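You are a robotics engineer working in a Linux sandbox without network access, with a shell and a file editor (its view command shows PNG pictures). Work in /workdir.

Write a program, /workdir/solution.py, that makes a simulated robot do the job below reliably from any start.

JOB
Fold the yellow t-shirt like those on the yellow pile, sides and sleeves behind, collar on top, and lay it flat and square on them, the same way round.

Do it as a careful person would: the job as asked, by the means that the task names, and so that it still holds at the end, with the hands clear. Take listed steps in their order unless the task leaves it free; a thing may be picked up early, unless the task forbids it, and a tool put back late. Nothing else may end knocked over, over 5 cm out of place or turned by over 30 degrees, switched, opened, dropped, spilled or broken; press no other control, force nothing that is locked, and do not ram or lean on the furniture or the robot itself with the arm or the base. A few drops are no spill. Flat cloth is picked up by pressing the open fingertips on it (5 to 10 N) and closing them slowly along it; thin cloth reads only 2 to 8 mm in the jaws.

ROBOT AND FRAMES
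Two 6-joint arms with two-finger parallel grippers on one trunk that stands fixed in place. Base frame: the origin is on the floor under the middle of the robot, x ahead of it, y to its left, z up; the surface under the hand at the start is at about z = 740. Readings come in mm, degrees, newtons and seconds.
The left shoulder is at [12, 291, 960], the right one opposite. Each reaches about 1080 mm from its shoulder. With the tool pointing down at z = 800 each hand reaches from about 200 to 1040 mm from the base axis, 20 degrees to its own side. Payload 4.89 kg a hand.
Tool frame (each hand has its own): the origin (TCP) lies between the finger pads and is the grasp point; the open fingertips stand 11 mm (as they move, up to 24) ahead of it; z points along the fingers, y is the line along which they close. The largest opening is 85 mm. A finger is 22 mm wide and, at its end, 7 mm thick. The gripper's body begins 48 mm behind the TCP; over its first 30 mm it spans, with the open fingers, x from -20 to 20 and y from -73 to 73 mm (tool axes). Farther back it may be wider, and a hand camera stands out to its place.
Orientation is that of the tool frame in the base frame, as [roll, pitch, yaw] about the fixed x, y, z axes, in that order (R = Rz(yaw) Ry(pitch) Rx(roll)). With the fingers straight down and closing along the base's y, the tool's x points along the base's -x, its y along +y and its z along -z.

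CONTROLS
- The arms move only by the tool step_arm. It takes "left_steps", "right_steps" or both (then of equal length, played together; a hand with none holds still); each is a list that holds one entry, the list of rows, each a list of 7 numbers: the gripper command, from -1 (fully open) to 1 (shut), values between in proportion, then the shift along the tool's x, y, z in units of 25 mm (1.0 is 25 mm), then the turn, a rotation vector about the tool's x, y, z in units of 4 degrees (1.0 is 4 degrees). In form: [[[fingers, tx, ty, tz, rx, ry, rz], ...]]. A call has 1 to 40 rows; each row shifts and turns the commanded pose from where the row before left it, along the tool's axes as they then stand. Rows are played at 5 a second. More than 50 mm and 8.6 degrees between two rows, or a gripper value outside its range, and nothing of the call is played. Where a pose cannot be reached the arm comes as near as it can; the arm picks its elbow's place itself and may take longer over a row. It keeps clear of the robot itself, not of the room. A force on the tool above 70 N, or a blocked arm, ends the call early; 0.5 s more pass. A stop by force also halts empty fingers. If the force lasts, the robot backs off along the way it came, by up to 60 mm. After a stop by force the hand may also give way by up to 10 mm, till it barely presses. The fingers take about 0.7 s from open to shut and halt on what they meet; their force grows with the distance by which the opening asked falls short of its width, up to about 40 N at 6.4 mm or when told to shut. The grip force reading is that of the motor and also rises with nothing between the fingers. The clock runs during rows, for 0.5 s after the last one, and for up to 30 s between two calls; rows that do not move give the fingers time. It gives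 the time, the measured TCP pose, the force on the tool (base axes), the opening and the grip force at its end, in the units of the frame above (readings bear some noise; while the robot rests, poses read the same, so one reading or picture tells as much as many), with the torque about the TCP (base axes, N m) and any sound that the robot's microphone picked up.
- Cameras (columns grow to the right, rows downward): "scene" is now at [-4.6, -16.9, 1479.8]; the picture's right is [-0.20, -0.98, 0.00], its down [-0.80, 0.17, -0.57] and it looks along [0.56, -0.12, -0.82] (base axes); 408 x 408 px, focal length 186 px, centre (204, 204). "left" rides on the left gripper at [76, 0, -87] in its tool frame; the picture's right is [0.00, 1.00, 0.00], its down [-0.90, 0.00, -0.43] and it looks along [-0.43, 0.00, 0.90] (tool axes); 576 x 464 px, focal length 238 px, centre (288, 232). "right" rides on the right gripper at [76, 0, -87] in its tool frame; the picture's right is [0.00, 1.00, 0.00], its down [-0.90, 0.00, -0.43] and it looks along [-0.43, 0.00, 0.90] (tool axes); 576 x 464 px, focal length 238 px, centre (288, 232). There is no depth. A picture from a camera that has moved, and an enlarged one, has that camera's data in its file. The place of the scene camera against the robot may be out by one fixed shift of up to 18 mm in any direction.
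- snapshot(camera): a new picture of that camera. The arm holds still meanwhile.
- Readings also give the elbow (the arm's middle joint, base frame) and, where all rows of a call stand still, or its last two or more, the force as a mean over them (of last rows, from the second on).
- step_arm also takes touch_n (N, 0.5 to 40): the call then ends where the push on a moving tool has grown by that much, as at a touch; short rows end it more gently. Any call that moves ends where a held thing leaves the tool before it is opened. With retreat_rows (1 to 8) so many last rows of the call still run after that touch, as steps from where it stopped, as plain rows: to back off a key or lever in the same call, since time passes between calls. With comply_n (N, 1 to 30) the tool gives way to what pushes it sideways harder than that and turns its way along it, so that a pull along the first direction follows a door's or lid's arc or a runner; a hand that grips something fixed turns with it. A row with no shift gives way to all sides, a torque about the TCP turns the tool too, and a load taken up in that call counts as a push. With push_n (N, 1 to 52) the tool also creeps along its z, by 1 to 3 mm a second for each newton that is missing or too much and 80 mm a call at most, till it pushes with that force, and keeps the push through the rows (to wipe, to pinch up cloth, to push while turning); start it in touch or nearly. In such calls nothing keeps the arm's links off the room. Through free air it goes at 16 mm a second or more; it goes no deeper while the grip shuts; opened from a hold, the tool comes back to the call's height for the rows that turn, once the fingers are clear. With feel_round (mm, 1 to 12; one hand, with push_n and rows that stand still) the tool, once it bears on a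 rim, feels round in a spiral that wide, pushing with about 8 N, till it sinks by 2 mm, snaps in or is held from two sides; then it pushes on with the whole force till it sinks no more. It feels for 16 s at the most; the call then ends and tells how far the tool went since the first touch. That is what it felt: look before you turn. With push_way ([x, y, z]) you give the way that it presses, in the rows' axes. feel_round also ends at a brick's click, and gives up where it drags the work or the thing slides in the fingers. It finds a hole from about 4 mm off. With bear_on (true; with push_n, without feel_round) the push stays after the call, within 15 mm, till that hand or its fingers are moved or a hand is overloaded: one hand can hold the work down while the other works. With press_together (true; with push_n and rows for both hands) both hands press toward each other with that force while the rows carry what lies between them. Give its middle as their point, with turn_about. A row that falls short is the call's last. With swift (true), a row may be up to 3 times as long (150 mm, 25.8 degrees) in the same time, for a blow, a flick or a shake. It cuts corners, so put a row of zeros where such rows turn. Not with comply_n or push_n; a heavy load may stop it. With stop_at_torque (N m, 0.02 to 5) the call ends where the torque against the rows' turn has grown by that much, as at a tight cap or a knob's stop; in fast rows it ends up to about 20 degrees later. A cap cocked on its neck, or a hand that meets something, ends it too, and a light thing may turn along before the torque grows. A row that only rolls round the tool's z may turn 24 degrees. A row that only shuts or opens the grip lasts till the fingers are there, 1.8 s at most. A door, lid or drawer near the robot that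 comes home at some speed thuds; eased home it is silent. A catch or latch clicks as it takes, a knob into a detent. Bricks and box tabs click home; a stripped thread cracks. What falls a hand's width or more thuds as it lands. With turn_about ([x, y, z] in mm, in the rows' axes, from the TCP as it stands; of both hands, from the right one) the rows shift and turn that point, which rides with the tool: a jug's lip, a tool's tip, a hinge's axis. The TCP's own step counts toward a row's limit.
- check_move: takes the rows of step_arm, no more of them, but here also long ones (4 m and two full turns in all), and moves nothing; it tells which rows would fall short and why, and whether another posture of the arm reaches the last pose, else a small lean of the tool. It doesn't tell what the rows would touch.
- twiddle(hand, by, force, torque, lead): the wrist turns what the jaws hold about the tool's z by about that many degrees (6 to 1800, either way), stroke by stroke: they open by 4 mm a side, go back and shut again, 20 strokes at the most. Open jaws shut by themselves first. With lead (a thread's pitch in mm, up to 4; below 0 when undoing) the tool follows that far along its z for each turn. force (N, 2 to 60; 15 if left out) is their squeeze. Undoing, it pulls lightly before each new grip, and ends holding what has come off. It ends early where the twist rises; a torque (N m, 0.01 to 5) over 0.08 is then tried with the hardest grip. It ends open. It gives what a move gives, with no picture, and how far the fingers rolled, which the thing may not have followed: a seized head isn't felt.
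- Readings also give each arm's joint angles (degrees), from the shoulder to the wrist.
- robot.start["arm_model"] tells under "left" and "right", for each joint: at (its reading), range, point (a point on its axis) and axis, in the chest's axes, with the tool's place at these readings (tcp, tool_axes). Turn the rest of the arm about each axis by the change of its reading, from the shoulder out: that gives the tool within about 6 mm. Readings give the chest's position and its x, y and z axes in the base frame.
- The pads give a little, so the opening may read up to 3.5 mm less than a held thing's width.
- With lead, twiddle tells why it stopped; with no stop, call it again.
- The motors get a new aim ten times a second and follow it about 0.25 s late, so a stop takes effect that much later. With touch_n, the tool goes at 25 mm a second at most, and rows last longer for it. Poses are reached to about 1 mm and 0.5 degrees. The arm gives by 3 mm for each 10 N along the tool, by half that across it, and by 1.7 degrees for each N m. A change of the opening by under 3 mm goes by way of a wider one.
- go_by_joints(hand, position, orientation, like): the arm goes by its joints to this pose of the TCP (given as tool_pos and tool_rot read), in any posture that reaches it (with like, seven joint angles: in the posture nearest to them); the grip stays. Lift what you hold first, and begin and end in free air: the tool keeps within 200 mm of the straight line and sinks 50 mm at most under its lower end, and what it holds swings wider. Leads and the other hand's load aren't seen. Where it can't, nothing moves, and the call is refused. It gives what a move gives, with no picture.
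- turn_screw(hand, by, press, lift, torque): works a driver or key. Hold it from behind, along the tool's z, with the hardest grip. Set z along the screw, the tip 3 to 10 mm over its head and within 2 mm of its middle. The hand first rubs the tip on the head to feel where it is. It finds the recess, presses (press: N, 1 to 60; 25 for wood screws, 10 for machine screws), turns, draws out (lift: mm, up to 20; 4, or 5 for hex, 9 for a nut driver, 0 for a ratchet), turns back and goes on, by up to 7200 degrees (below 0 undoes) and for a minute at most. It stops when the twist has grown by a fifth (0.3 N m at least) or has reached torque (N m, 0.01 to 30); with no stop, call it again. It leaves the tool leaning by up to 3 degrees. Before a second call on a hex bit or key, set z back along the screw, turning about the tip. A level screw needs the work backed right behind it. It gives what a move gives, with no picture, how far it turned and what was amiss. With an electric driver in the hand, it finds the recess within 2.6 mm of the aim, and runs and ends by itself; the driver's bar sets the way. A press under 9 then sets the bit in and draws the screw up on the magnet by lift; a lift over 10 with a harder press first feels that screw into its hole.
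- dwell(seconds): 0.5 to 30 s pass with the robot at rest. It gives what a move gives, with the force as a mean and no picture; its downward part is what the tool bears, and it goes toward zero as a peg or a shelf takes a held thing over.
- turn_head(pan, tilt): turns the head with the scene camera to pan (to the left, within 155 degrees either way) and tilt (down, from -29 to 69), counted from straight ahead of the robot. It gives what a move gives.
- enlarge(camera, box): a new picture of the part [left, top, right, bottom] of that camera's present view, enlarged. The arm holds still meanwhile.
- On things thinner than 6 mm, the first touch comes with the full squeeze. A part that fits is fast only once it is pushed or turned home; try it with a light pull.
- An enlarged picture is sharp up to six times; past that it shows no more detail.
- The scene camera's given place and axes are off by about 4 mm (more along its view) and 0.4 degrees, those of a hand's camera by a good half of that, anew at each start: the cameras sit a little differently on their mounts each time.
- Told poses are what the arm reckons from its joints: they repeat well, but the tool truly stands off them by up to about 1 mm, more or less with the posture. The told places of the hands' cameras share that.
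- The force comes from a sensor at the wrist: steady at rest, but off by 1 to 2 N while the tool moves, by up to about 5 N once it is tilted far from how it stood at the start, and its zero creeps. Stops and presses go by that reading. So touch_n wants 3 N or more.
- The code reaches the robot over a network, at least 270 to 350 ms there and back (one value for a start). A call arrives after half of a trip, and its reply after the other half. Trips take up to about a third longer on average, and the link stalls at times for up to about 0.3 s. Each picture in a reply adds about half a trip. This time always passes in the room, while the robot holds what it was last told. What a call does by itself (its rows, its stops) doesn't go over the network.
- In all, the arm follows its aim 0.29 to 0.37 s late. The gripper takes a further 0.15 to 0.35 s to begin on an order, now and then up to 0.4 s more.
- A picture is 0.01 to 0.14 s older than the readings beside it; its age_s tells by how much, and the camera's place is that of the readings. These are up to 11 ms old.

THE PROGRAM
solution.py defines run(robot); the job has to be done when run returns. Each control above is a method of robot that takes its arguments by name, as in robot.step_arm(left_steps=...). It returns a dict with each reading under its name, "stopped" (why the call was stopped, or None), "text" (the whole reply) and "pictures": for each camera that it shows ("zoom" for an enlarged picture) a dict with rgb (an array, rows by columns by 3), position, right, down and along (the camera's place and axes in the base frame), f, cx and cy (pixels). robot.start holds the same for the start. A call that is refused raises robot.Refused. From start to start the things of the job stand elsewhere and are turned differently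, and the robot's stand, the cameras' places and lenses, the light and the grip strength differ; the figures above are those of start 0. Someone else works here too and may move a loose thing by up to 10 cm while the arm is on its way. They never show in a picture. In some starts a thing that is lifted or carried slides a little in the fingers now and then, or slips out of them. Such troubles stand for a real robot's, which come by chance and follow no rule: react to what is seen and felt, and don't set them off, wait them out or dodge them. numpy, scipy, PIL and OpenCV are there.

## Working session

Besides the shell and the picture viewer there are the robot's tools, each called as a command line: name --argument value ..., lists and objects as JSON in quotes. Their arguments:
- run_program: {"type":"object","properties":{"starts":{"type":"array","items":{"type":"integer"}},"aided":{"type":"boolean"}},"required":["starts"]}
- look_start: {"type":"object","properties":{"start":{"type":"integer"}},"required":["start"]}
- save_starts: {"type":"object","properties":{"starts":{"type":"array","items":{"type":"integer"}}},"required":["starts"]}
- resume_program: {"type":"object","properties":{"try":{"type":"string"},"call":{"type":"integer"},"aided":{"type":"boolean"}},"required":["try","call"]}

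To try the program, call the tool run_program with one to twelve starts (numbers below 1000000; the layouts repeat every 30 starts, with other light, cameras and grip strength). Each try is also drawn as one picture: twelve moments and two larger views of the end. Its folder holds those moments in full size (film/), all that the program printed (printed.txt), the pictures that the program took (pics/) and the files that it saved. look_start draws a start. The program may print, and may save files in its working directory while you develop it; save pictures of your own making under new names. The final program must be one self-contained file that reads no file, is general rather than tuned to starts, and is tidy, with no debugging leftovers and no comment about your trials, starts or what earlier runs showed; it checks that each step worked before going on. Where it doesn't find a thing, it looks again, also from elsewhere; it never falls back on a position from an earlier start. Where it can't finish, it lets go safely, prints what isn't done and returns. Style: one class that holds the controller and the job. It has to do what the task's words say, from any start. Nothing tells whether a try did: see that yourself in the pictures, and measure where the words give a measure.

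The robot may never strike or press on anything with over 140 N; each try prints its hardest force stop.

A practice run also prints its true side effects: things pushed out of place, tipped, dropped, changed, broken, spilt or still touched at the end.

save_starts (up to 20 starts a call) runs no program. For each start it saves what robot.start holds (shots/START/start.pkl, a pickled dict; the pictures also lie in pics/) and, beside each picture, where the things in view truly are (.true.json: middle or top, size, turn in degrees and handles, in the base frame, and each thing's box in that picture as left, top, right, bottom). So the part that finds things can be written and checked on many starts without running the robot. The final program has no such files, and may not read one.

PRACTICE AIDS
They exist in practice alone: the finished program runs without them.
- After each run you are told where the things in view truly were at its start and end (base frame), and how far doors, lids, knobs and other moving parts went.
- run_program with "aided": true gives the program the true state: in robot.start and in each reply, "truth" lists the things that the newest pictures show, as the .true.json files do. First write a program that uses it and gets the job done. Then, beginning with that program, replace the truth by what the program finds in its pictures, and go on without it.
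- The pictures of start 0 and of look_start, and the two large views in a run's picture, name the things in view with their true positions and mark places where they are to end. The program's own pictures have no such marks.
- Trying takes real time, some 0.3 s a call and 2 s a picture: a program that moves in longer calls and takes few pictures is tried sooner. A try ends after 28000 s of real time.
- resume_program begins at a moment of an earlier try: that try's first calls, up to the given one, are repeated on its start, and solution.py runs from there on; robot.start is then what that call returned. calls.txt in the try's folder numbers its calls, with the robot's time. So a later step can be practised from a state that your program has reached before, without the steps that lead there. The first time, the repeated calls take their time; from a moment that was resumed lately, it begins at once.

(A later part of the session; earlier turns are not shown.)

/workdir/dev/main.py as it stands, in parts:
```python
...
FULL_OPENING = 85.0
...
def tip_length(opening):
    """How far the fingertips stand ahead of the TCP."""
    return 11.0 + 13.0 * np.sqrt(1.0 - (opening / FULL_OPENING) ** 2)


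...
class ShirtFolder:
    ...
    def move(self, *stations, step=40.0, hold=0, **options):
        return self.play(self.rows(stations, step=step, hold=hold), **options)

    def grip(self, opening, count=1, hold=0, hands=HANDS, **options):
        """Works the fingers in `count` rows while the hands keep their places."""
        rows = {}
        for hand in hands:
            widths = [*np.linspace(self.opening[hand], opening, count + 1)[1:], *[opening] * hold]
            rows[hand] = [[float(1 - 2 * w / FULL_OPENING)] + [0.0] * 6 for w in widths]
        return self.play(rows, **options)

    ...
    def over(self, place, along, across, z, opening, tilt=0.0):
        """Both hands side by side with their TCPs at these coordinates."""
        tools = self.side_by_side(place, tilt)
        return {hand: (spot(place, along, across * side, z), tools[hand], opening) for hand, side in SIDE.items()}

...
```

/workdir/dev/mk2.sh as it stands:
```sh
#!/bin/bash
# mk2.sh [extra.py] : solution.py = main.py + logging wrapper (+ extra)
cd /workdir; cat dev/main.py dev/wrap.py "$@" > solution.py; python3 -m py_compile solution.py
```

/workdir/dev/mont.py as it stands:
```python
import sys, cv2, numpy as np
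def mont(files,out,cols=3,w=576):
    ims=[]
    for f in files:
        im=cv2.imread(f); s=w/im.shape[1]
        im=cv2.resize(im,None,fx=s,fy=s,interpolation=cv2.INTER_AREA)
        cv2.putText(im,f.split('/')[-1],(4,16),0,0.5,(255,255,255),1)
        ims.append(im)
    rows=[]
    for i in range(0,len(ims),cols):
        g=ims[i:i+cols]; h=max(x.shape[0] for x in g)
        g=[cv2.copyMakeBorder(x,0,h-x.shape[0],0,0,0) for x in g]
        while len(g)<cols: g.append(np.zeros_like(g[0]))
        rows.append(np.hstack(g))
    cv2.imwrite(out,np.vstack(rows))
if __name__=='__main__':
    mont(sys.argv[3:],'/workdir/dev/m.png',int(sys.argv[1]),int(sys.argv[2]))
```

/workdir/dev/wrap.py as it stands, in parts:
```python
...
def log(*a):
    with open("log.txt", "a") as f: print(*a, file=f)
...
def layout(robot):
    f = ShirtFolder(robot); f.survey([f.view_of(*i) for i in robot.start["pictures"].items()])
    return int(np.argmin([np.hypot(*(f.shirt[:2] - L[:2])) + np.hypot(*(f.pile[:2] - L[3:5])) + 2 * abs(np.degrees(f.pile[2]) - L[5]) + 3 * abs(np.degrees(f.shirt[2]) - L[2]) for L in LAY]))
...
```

```bash
cd /workdir && cat runs/017_start30/log.txt | cut -c1-220 | head -120; cat runs/017_start30/printed.txt | head -20
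```

```text
VARIANT 0a
SURVEY t0.0 [ 278.22 -213.31    0.1 ] [525.   240.     0.16] [0.89 0.83]
     TRUE pile [529.0, 237.0, 771.0] 11.0 in est frame [[3, -4, 31]] dturn 2.0
     TRUE shirt own [[0, 168, 2], [-5, -164, 2], [340, -257, 3], [348, 248, 3]] neck [[432, -6, 2]] outline [[0, 168, 2], [-5, -164, 2], [340, -257, 3], [348, 248, 3]] top 8.0 open 1.0
   .1 t3.0 n10  | l [ 563  306 1032] Fz0 w85.2 g0 | r [ 376 -416 1031] Fz0 w85.2 g0  
   .3 t5.3 n4  | l [ 581  188 1033] Fz-0 w85.2 g0 | r [ 375 -416 1031] Fz1 w85.2 g0  
PILE t5.3 [526.29 234.28   0.19] 0.819 781.0 [213.5  183.72] 184 [1.59 5.74]
     TRUE pile [529.0, 237.0, 771.0] 11.0 in est frame [[3, 2, 31]] dturn 0.0
   .5 t9.7 n13  | l [ 292 -160  935] Fz0 w30.0 g0 | r [ 675 -113  935] Fz1 w30.0 g0  
SHIRT t9.7 [ 278.54 -214.25    0.1 ] 0.698 144 [1.2  3.62] 3.222
     TRUE shirt own [[-1, 169, 2], [-5, -163, 2], [341, -254, 3], [346, 251, 3]] neck [[431, -3, 2]] outline [[-1, 169, 2], [-5, -163, 2], [341, -254, 3], [346, 251, 3]] top 8.0 open 1.0
   .8 t12.9 n5  | l [ 292 -132  785] Fz0 w30.0 g0 | r [673 -87 784] Fz1 w30.0 g0  
   .9 t15.0 n5 {'touch_n': 6} | l [ 290 -132  766] Fz2 w30.0 g0 | r [674 -87 767] Fz2 w30.0 g0 STOP stopped in row 5 (right hand): the force on the tool changed by as much as was asked 
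   .10 t16.8 n4 {'push_n': 7} | l [ 290 -132  766] Fz6 w30.0 g0 | r [674 -87 766] Fz7 w30.0 g1  
   .13 t20.8 n5 {'push_n': 6} | l [ 290 -132  767] Fz7 w3.2 g34 | r [673 -87 767] Fz5 w3.6 g34  
CLOSED t20.8 [3.2 3.6]
     TRUE shirt own [[-2, 152, 2], [-1, -156, 2], [345, -241, 2], [347, 238, 3]] neck [[432, 11, 2]] outline [[-2, 152, 2], [-1, -156, 2], [345, -241, 2], [347, 238, 3]] top 18.0 open 1.0
   .14 t24.1 n12  | l [ 299 -211  926] Fz-0 w3.2 g33 | r [ 679 -167  927] Fz-0 w3.6 g34  
LIFTED t24.1 110.0 [3.2 3.6]
     TRUE shirt own [[-1, -1, 90], [-3, -134, 2], [343, -222, 2], [349, 22, 11]] neck [[430, -16, 85]] outline [[-3, -134, 2], [332, -230, 3], [446, 1, 137], [-1, 6, 124]] top 171.0 open 0.51
   .15 t28.7 n18  | l [280 -24 773] Fz1 w2.8 g33 | r [662  23 773] Fz1 w3.6 g34  
LAID t28.7 [2.8 3.6]
     TRUE shirt own [[2, 133, 2], [2, -49, 2], [350, -132, 3], [338, 70, 8]] neck [[433, 122, 2]] outline [[-2, 190, 15], [2, -49, 2], [350, -132, 3], [428, 198, 8]] top 21.0 open 0.78
   .16 t30.6 n2  | l [280 -23 773] Fz0 w30.0 g0 | r [662  23 773] Fz0 w30.4 g0  
   .17 t32.4 n4  | l [280 -22 887] Fz-0 w30.0 g0 | r [662  23 886] Fz-0 w30.4 g0  
   .18 t34.3 n5  | l [ 292 -155  935] Fz0 w30.0 g0 | r [ 676 -117  936] Fz1 w30.4 g0  
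SHIRT t34.3 [ 269.05 -100.3     0.12] 0.669 126 [2.39 6.37] 13.72
     TRUE shirt own [[3, 14, 2], [-4, -163, 2], [343, -254, 2], [335, -53, 8]] neck [[430, -3, 2]] outline [[4, 80, 8], [-4, -163, 2], [343, -254, 2], [422, 85, 11]] top 21.0 open 0.78
   .21 t37.5 n5  | l [ 299 -180  784] Fz0 w30.0 g0 | r [ 680 -134  784] Fz1 w30.4 g0  
   .22 t39.5 n5 {'touch_n': 6} | l [ 298 -178  767] Fz0 w30.0 g0 | r [ 681 -134  767] Fz2 w30.4 g0 STOP stopped in row 5 (right hand): the force on the tool changed by as much as was asked 
   .23 t41.3 n4 {'push_n': 7} | l [ 299 -179  766] Fz7 w30.0 g1 | r [ 681 -134  766] Fz8 w30.8 g1  
   .26 t46.1 n5 {'push_n': 6} | l [ 299 -179  766] Fz7 w3.6 g34 | r [ 681 -134  767] Fz5 w3.6 g33  
CLOSED t46.1 [3.6 3.6]
     TRUE shirt own [[2, 9, 2], [-3, -149, 2], [345, -243, 2], [336, -61, 8]] neck [[429, -15, 2]] outline [[3, 74, 10], [-3, -149, 2], [345, -243, 2], [418, 78, 5]] top 21.0 open 0.73
   .27 t49.9 n14  | l [280 -20 926] Fz-0 w3.6 g34 | r [662  26 926] Fz0 w3.2 g34  
LIFTED t49.9 30.0 [3.6 3.2]
     TRUE shirt own [[2, 10, 2], [-3, 66, 96], [343, 49, 7], [340, -64, 8]] neck [[430, 82, 89]] outline [[-1, 86, 69], [2, 10, 2], [349, -57, 6], [446, 88, 143]] top 175.0 open 0.3
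   .28 t54.4 n18  | l [ 303 -209  773] Fz1 w3.6 g34 | r [ 685 -164  773] Fz1 w3.2 g33  
LAID t54.4 [3.6 3.2]
     TRUE shirt own [[3, -35, 2], [-3, -56, 1], [344, 9, 5], [344, -107, 2]] neck [[429, -44, 2]] outline [[1, 41, 9], [2, -119, 10], [429, -114, 3], [423, 46, 9]] top 24.0 open 0.48
   .29 t56.4 n2  | l [ 303 -209  772] Fz0 w30.4 g0 | r [ 685 -164  773] Fz0 w30.0 g0  
   .30 t58.1 n4  | l [ 303 -209  887] Fz-0 w30.4 g0 | r [ 685 -163  887] Fz0 w30.0 g0  
   .31 t60.2 n6  | l [277   2 919] Fz0 w70.4 g0 | r [ 636 -218  920] Fz-0 w70.0 g0  
   .32 t63.8 n13  | l [478  -5 940] Fz0 w70.4 g0 | r [ 501 -203  939] Fz-0 w70.0 g0  
SHIRT t63.8 [ 266.29 -142.33    0.12] 0.858 144 [1.56 3.08] 15.429
     TRUE shirt own [[11, 6, 2], [7, -11, 2], [351, 52, 5], [352, -64, 2]] neck [[437, 0, 2]] outline [[9, 83, 9], [10, -78, 6], [434, -79, 12], [430, 89, 9]] top 24.0 open 0.48
WIDTHS [81. 81. 83. 84. 87.] [80. 81. 82. 80. 80.]
   .35 t67.1 n5  | l [476 -56 782] Fz1 w70.4 g0 | r [ 491 -179  782] Fz0 w70.0 g0  
   .36 t69.1 n5 {'touch_n': 6} | l [477 -58 762] Fz2 w70.8 g0 | r [ 490 -176  762] Fz4 w70.0 g1  
   .37 t71.8 n4 {'push_n': 9} | l [477 -58 760] Fz7 w71.2 g2 | r [ 490 -176  762] Fz8 w70.8 g2  
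   .40 t77.6 n9 {'push_n': 8} | l [476 -58 769] Fz8 w7.2 g22 | r [ 491 -176  770] Fz8 w7.2 g27  
CLOSED t77.6 [7.2 7.2]
     TRUE shirt own [[42, 12, 2], [38, -10, 1], [323, 50, 5], [322, -66, 1]] neck [[407, -2, 2]] outline [[43, 88, 10], [41, -77, 7], [403, -80, 13], [401, 87, 11]] top 33.0 open 0.42
   .41 t80.6 n10  | l [ 476  -53 1041] Fz-0 w7.2 g21 | r [ 490 -181 1042] Fz-0 w6.8 g27  
LIFTED t80.6 [7.2 6.8]
     TRUE shirt own [[194, 8, 103], [192, -7, 100], [237, 52, 154], [220, -44, 146]] neck [[227, 0, 90]] outline [[194, 70, 103], [199, -69, 235], [255, -77, 99], [280, 69, 103]] top 309.0 open 0.09
   .43 t84.7 n14  | l [ 620  317 1045] Fz-0 w7.2 g21 | r [ 642  194 1044] Fz0 w6.8 g27  
CARRIED t84.7 0 [7.2 6.8]
     TRUE shirt own [[376, 361, 107], [380, 344, 102], [423, 405, 157], [412, 311, 148]] neck [[412, 354, 93]] outline [[380, 421, 107], [393, 284, 238], [448, 280, 101], [464, 422, 105]] top 312.0 open 0.09
   .46 t90.2 n17  | l [446 283 825] Fz0 w7.2 g21 | r [471 158 824] Fz0 w6.8 g27  
ON PILE t90.2 [7.2 6.8]
     TRUE shirt own [[360, 360, 43], [365, 341, 47], [358, 408, 63], [360, 299, 62]] neck [[419, 351, 41]] outline [[221, 419, 58], [237, 258, 74], [423, 271, 48], [405, 448, 48]] top 92.0 open 0.25
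   .47 t91.9 n2  | l [446 283 825] Fz0 w30.0 g0 | r [471 158 824] Fz-0 w30.0 g0  
   .48 t93.3 n2  | l [422 278 875] Fz-0 w30.0 g0 | r [447 155 874] Fz-1 w30.0 g0  
RELEASED t93.3
     TRUE pile [529.0, 237.0, 771.0] 11.0 in est frame [[3, 2, 31]] dturn 0.0
     TRUE shirt own [[56, 10, 1], [59, -9, 4], [58, 58, 21], [52, -51, 20]] neck [[115, -4, 0]] outline [[-95, 79, 25], [-98, -78, 28], [113, -84, 4], [107, 95, 5]] top 36.0 open 0.26
   .50 t95.6 n4  | l [426 290 829] Fz0 w0.0 g26 | r [454 145 830] Fz0 w0.0 g27  
   .51 t98.1 n8 {'push_n': 8} | l [427 287 812] Fz4 w0.0 g27 | r [454 148 813] Fz4 w0.0 g27  
   .52 t99.5 n2  | l [425 290 855] Fz-0 w0.0 g27 | r [453 146 855] Fz-0 w0.0 g27  
   .53 t101.4 n5  | l [482 303 828] Fz0 w0.0 g27 | r [512 154 829] Fz-0 w0.0 g26  
   .54 t104.0 n8 {'push_n': 8} | l [484 300 813] Fz5 w0.0 g27 | r [512 157 812] Fz5 w0.0 g27  
   .55 t105.3 n2  | l [482 303 854] Fz-0 w0.0 g27 | r [511 154 855] Fz-2 w0.0 g28  
   .56 t107.2 n5  | l [536 316 829] Fz0 w0.0 g27 | r [566 162 828] Fz0 w0.0 g27  
   .57 t109.8 n8 {'push_n': 8} | l [537 313 813] Fz4 w0.0 g27 | r [565 165 812] Fz4 w0.0 g27  
   .58 t111.1 n2  | l [536 315 855] Fz-0 w0.0 g26 | r [565 163 854] Fz-0 w0.0 g27  
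   .59 t113.1 n5  | l [590 325 829] Fz1 w0.0 g26 | r [620 173 830] Fz-0 w0.0 g27  
   .60 t115.6 n8 {'push_n': 8} | l [590 323 811] Fz4 w0.0 g27 | r [619 176 812] Fz5 w0.0 g27  
   .61 t117.0 n2  | l [590 327 855] Fz-0 w0.0 g27 | r [620 173 855] Fz-0 w0.0 g27  
   .62 t118.7 n4  | l [506 342 974] Fz-0 w85.2 g0 | r [547 126 974] Fz-1 w84.8 g0  
   .63 t122.0 n12  | l [505 342 975] Fz-0 w85.2 g0 | r [ 505 -177  970] Fz-1 w84.8 g0  
   .64 t125.6 n13  | l [ 561  312 1044] Fz-0 w85.2 g0 | r [ 505 -177  970] Fz-0 w84.8 g0  
   .66 t127.7 n3  | l [ 573  243 1045] Fz0 w85.2 g0 | r [ 505 -177  970] Fz0 w84.8 g0  
END t127.7
     TRUE pile [529.0, 237.0, 771.0] 11.0 in est frame [[3, 2, 31]] dturn 0.0
     TRUE shirt own [[56, 10, 1], [59, -10, 3], [60, 58, 17], [52, -51, 16]] neck [[117, -4, -2]] outline [[-98, 79, 6], [-99, -79, 17], [113, -85, 1], [109, 95, 4]] top 34.0 open 0.27
```

View /workdir/runs/017_start30/film.png

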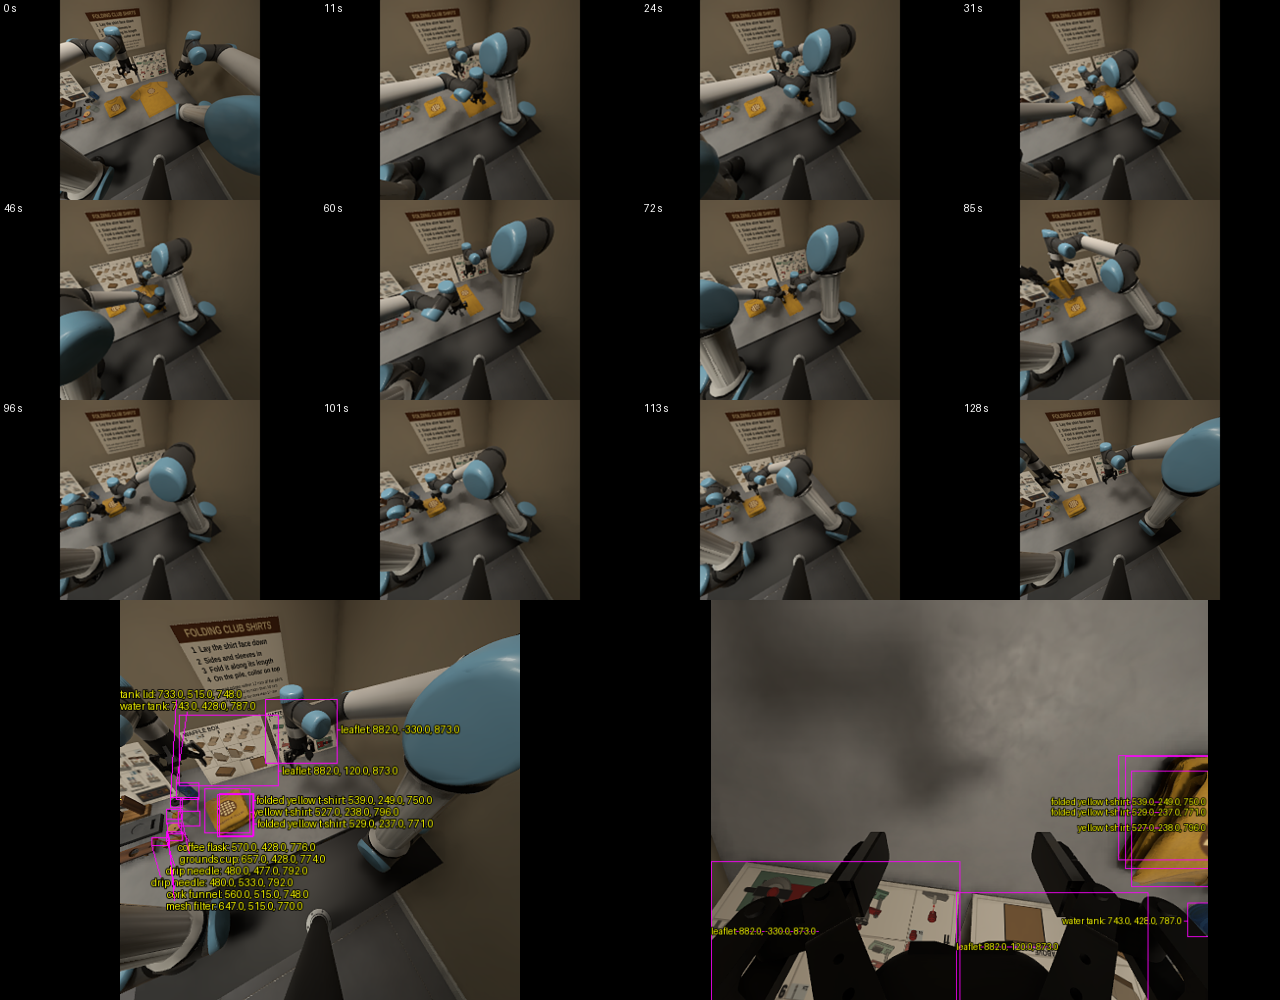

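```bash
cd /workdir && find runs -name '*zoom*.png' | head; ls runs | head -20; python3 -c "
import json
T=[json.loads(l) for l in open('runs/017_start30/truth.jsonl')]
for t in T[0]['things']:
    if 'shirt' in t['name']: print(t)
for t in T[-1]['things']:
    if 'shirt' in t['name']: print(t)
"
```

```text
runs/008_start0/pics/051_zoom.png
runs/008_start0/pics/037_zoom.png
runs/008_start0/pics/060_zoom.png
runs/008_start0/pics/046_zoom.png
runs/008_start0/pics/049_zoom.png
runs/006_start0/pics/035_zoom.png
runs/009_start0/pics/057_zoom.png
runs/009_start0/pics/051_zoom.png
runs/009_start0/pics/065_zoom.png
runs/009_start0/pics/054_zoom.png
002_start1
004_start0
005_start0
006_start0
007_start0
008_start0
009_start0
010_start0
011_start0
012_start0
013_start0
014_start18
014_start3
014_start8
015_start0
015_start1
015_start10
015_start11
015_start12
015_start14
{'name': 'yellow t-shirt', 'centre': [506.0, -191.0, 742.0], 'corners': [[261.0, -46.0, 742.0], [290.0, -377.0, 742.0], [643.0, -433.0, 743.0], [598.0, 70.0, 743.0]], 'top_z': 748.0, 'own_corners': [[261.0, -46.0, 742.0], [290.0, -377.0, 742.0], [643.0, -433.0, 743.0], [598.0, 70.0, 743.0]], 'lies_open': 1.0, 'neck': [708.0, -174.0, 742.0]}
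{'name': 'folded yellow t-shirt', 'centre': [529.0, 237.0, 771.0], 'size': [189.0, 229.0, 21.0], 'yaw': -79.0, 'tilt': 0, 'foot_top_z': [761.0, 782.0]}
{'name': 'folded yellow t-shirt', 'centre': [539.0, 249.0, 750.0], 'size': [189.0, 229.0, 21.0], 'yaw': -82.0, 'tilt': 0, 'foot_top_z': [738.0, 762.0]}
{'name': 'yellow t-shirt', 'centre': [527.0, 238.0, 796.0], 'corners': [[418.0, 296.0, 788.0], [447.0, 141.0, 799.0], [656.0, 175.0, 783.0], [618.0, 351.0, 786.0]], 'top_z': 816.0, 'own_corners': [[582.0, 257.0, 783.0], [589.0, 238.0, 785.0], [577.0, 305.0, 799.0], [590.0, 197.0, 798.0]], 'lies_open': 0.27, 'neck': [645.0, 255.0, 780.0]}
{'name': 'folded yellow t-shirt', 'centre': [529.0, 237.0, 771.0], 'size': [189.0, 229.0, 21.0], 'yaw': -79.0, 'tilt': 0, 'foot_top_z': [761.0, 782.0]}
{'name': 'folded yellow t-shirt', 'centre': [539.0, 249.0, 750.0], 'size': [189.0, 229.0, 21.0], 'yaw': -82.0, 'tilt': 0, 'foot_top_z': [738.0, 762.0]}
```

```bash
cd /workdir && find runs/002_start1 runs/004_start0 pics -type f | head -40; find . -name '*zoom*.png' -newer start0/pics/000_scene.png | xargs ls -tr | head -8
```

```text
runs/002_start1/pics/000_scene.png
runs/002_start1/pics/000_left.json
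runs/002_start1/pics/000_left.png
runs/002_start1/pics/000_scene.json
runs/002_start1/pics/000_right.png
runs/002_start1/pics/000_right.json
runs/004_start0/film/01_0s.png
runs/004_start0/film/02_7s.png
runs/004_start0/film/11_24s.png
runs/004_start0/film/05_13s.png
runs/004_start0/film/07_20s.png
runs/004_start0/film/06_20s.png
runs/004_start0/film/00_0s.png
runs/004_start0/film/09_23s.png
runs/004_start0/film/10_24s.png
runs/004_start0/film/04_13s.png
runs/004_start0/film/03_7s.png
runs/004_start0/film/08_23s.png
runs/004_start0/calls.txt
runs/004_start0/solution.py
runs/004_start0/printed.txt
runs/004_start0/pics/014_left.png
runs/004_start0/pics/021_zoom.png
runs/004_start0/pics/020_scene.png
runs/004_start0/pics/002_left.png
runs/004_start0/pics/004_zoom.png
runs/004_start0/pics/000_scene.png
runs/004_start0/pics/003_zoom.json
runs/004_start0/pics/005_zoom.png
runs/004_start0/pics/000_left.json
runs/004_start0/pics/018_right.png
runs/004_start0/pics/000_left.png
runs/004_start0/pics/020_scene.json
runs/004_start0/pics/000_scene.json
runs/004_start0/pics/000_right.png
runs/004_start0/pics/018_right.json
runs/004_start0/pics/009_left.json
runs/004_start0/pics/002_left.json
runs/004_start0/pics/014_left.json
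runs/004_start0/pics/006_zoom.json
start0
pics
shots
solution.py
__pycache__
runs
dev
```

```bash
cd /workdir && ls runs/004_start0/pics/*zoom*.png; python3 dev/mont.py 3 420 runs/004_start0/pics/00[3-6]_zoom.png
```

```text
runs/004_start0/pics/003_zoom.png
runs/004_start0/pics/004_zoom.png
runs/004_start0/pics/005_zoom.png
runs/004_start0/pics/006_zoom.png
runs/004_start0/pics/021_zoom.png
```

View /workdir/dev/m.png

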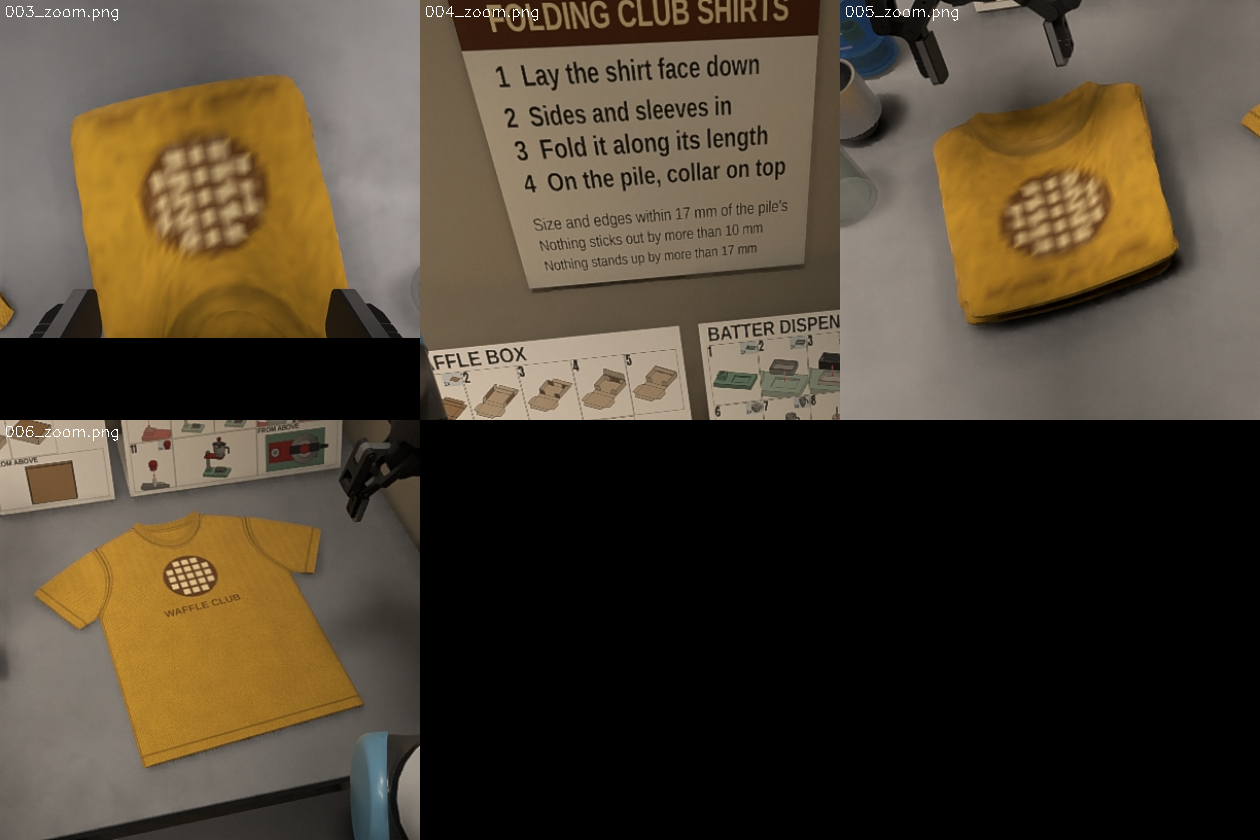

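```bash
cd /workdir && p=runs/017_start30/pics; python3 dev/mont.py 4 320 $p/007_left.png $p/008_right.png $p/014_left.png $p/015_right.png $p/024_left.png $p/025_right.png $p/030_left.png $p/031_right.png $p/042_left.png $p/043_right.png $p/048_left.png $p/050_right.png $p/057_left.png $p/058_right.png $p/084_left.png $p/086_left.png
```

```text
(no output)
```

View /workdir/dev/m.png

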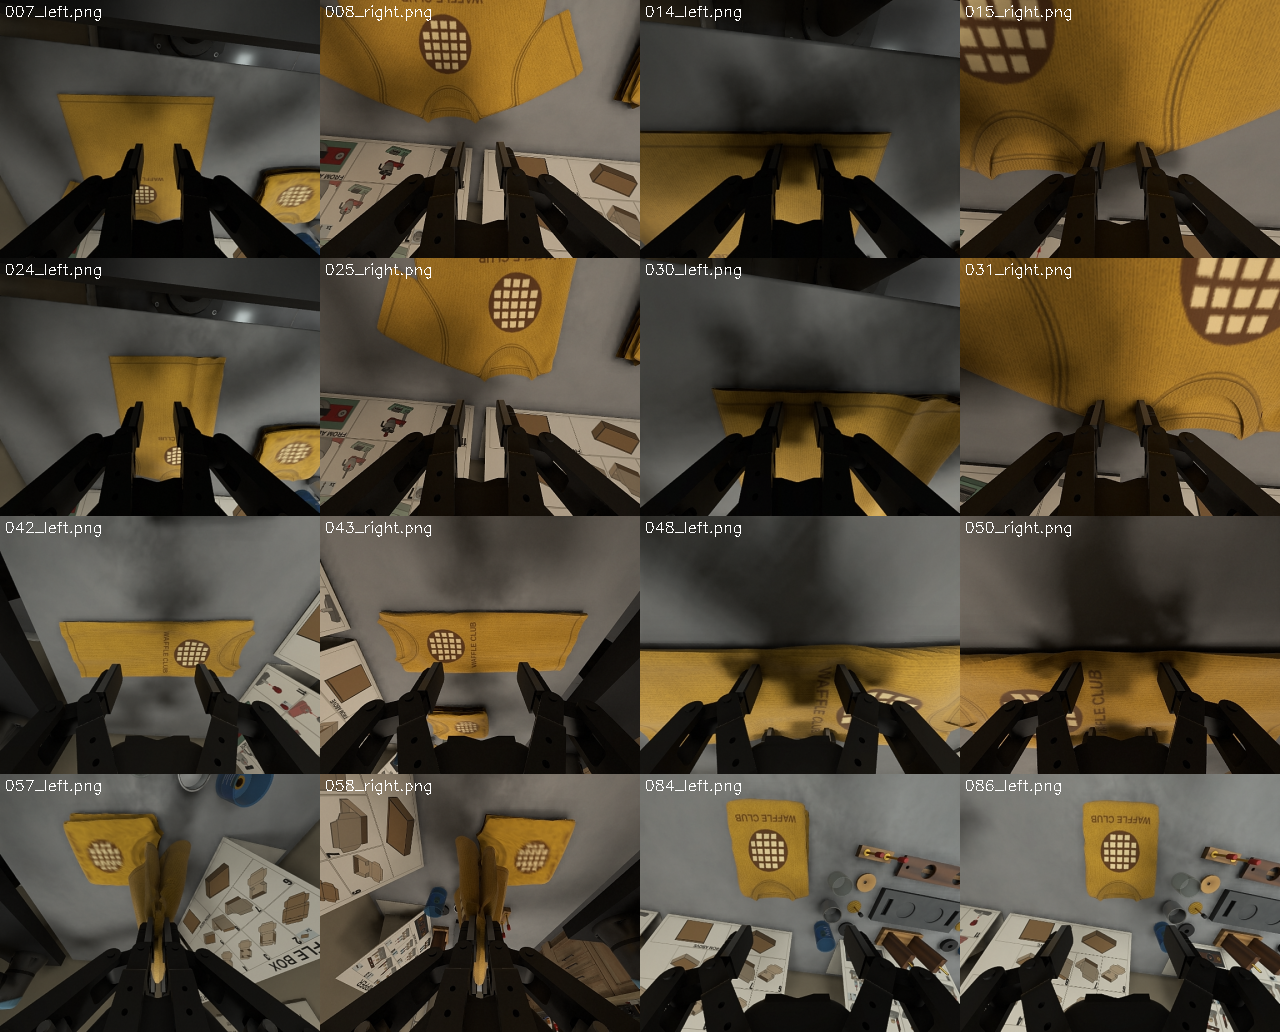

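```bash
cd /workdir && cat > dev/x4.py <<'EOF'
class X(Dev):
    def pat_flat(self):
        top = self.pile_top + tip_length(0.0)
        self.lean = 10.0
        for along, across in self.pats:
            self.move(self.over(self.pile, along, across, top + 52, 0.0), self.over(self.pile, along, across, top + 26, 0.0), step=25.0)
            self.grip(0.0, 8, push_n=self.pat_force)
            self.move(self.over(self.pile, along, across, top + 52, 0.0), step=25.0)
        self.move(self.over(self.pile, 0, 110, top + 170, FULL_OPENING))
def run(robot):
    x = X(robot); k = layout(robot); x.var = k % 3
    x.bite_across, x.carry_across, x.lean, x.carry_lean = (55, 62, 8, 20)
    x.pats = [((-88, 74), (-30, 76), (25, 78), (80, 78), (30, 38)),
              ((-88, 74), (-88, 36), (-30, 76), (25, 78), (80, 78), (55, 36), (10, 36)),
              ((-88, 74), (-30, 76), (25, 78), (80, 78), (55, 36), (10, 36))][x.var]
    x.pat_force = [8, 8, 12][x.var]
    log("VARIANT", "%d" % x.var)
    x.run()
EOF
dev/mk2.sh dev/x4.py
```

```text
(no output)
```

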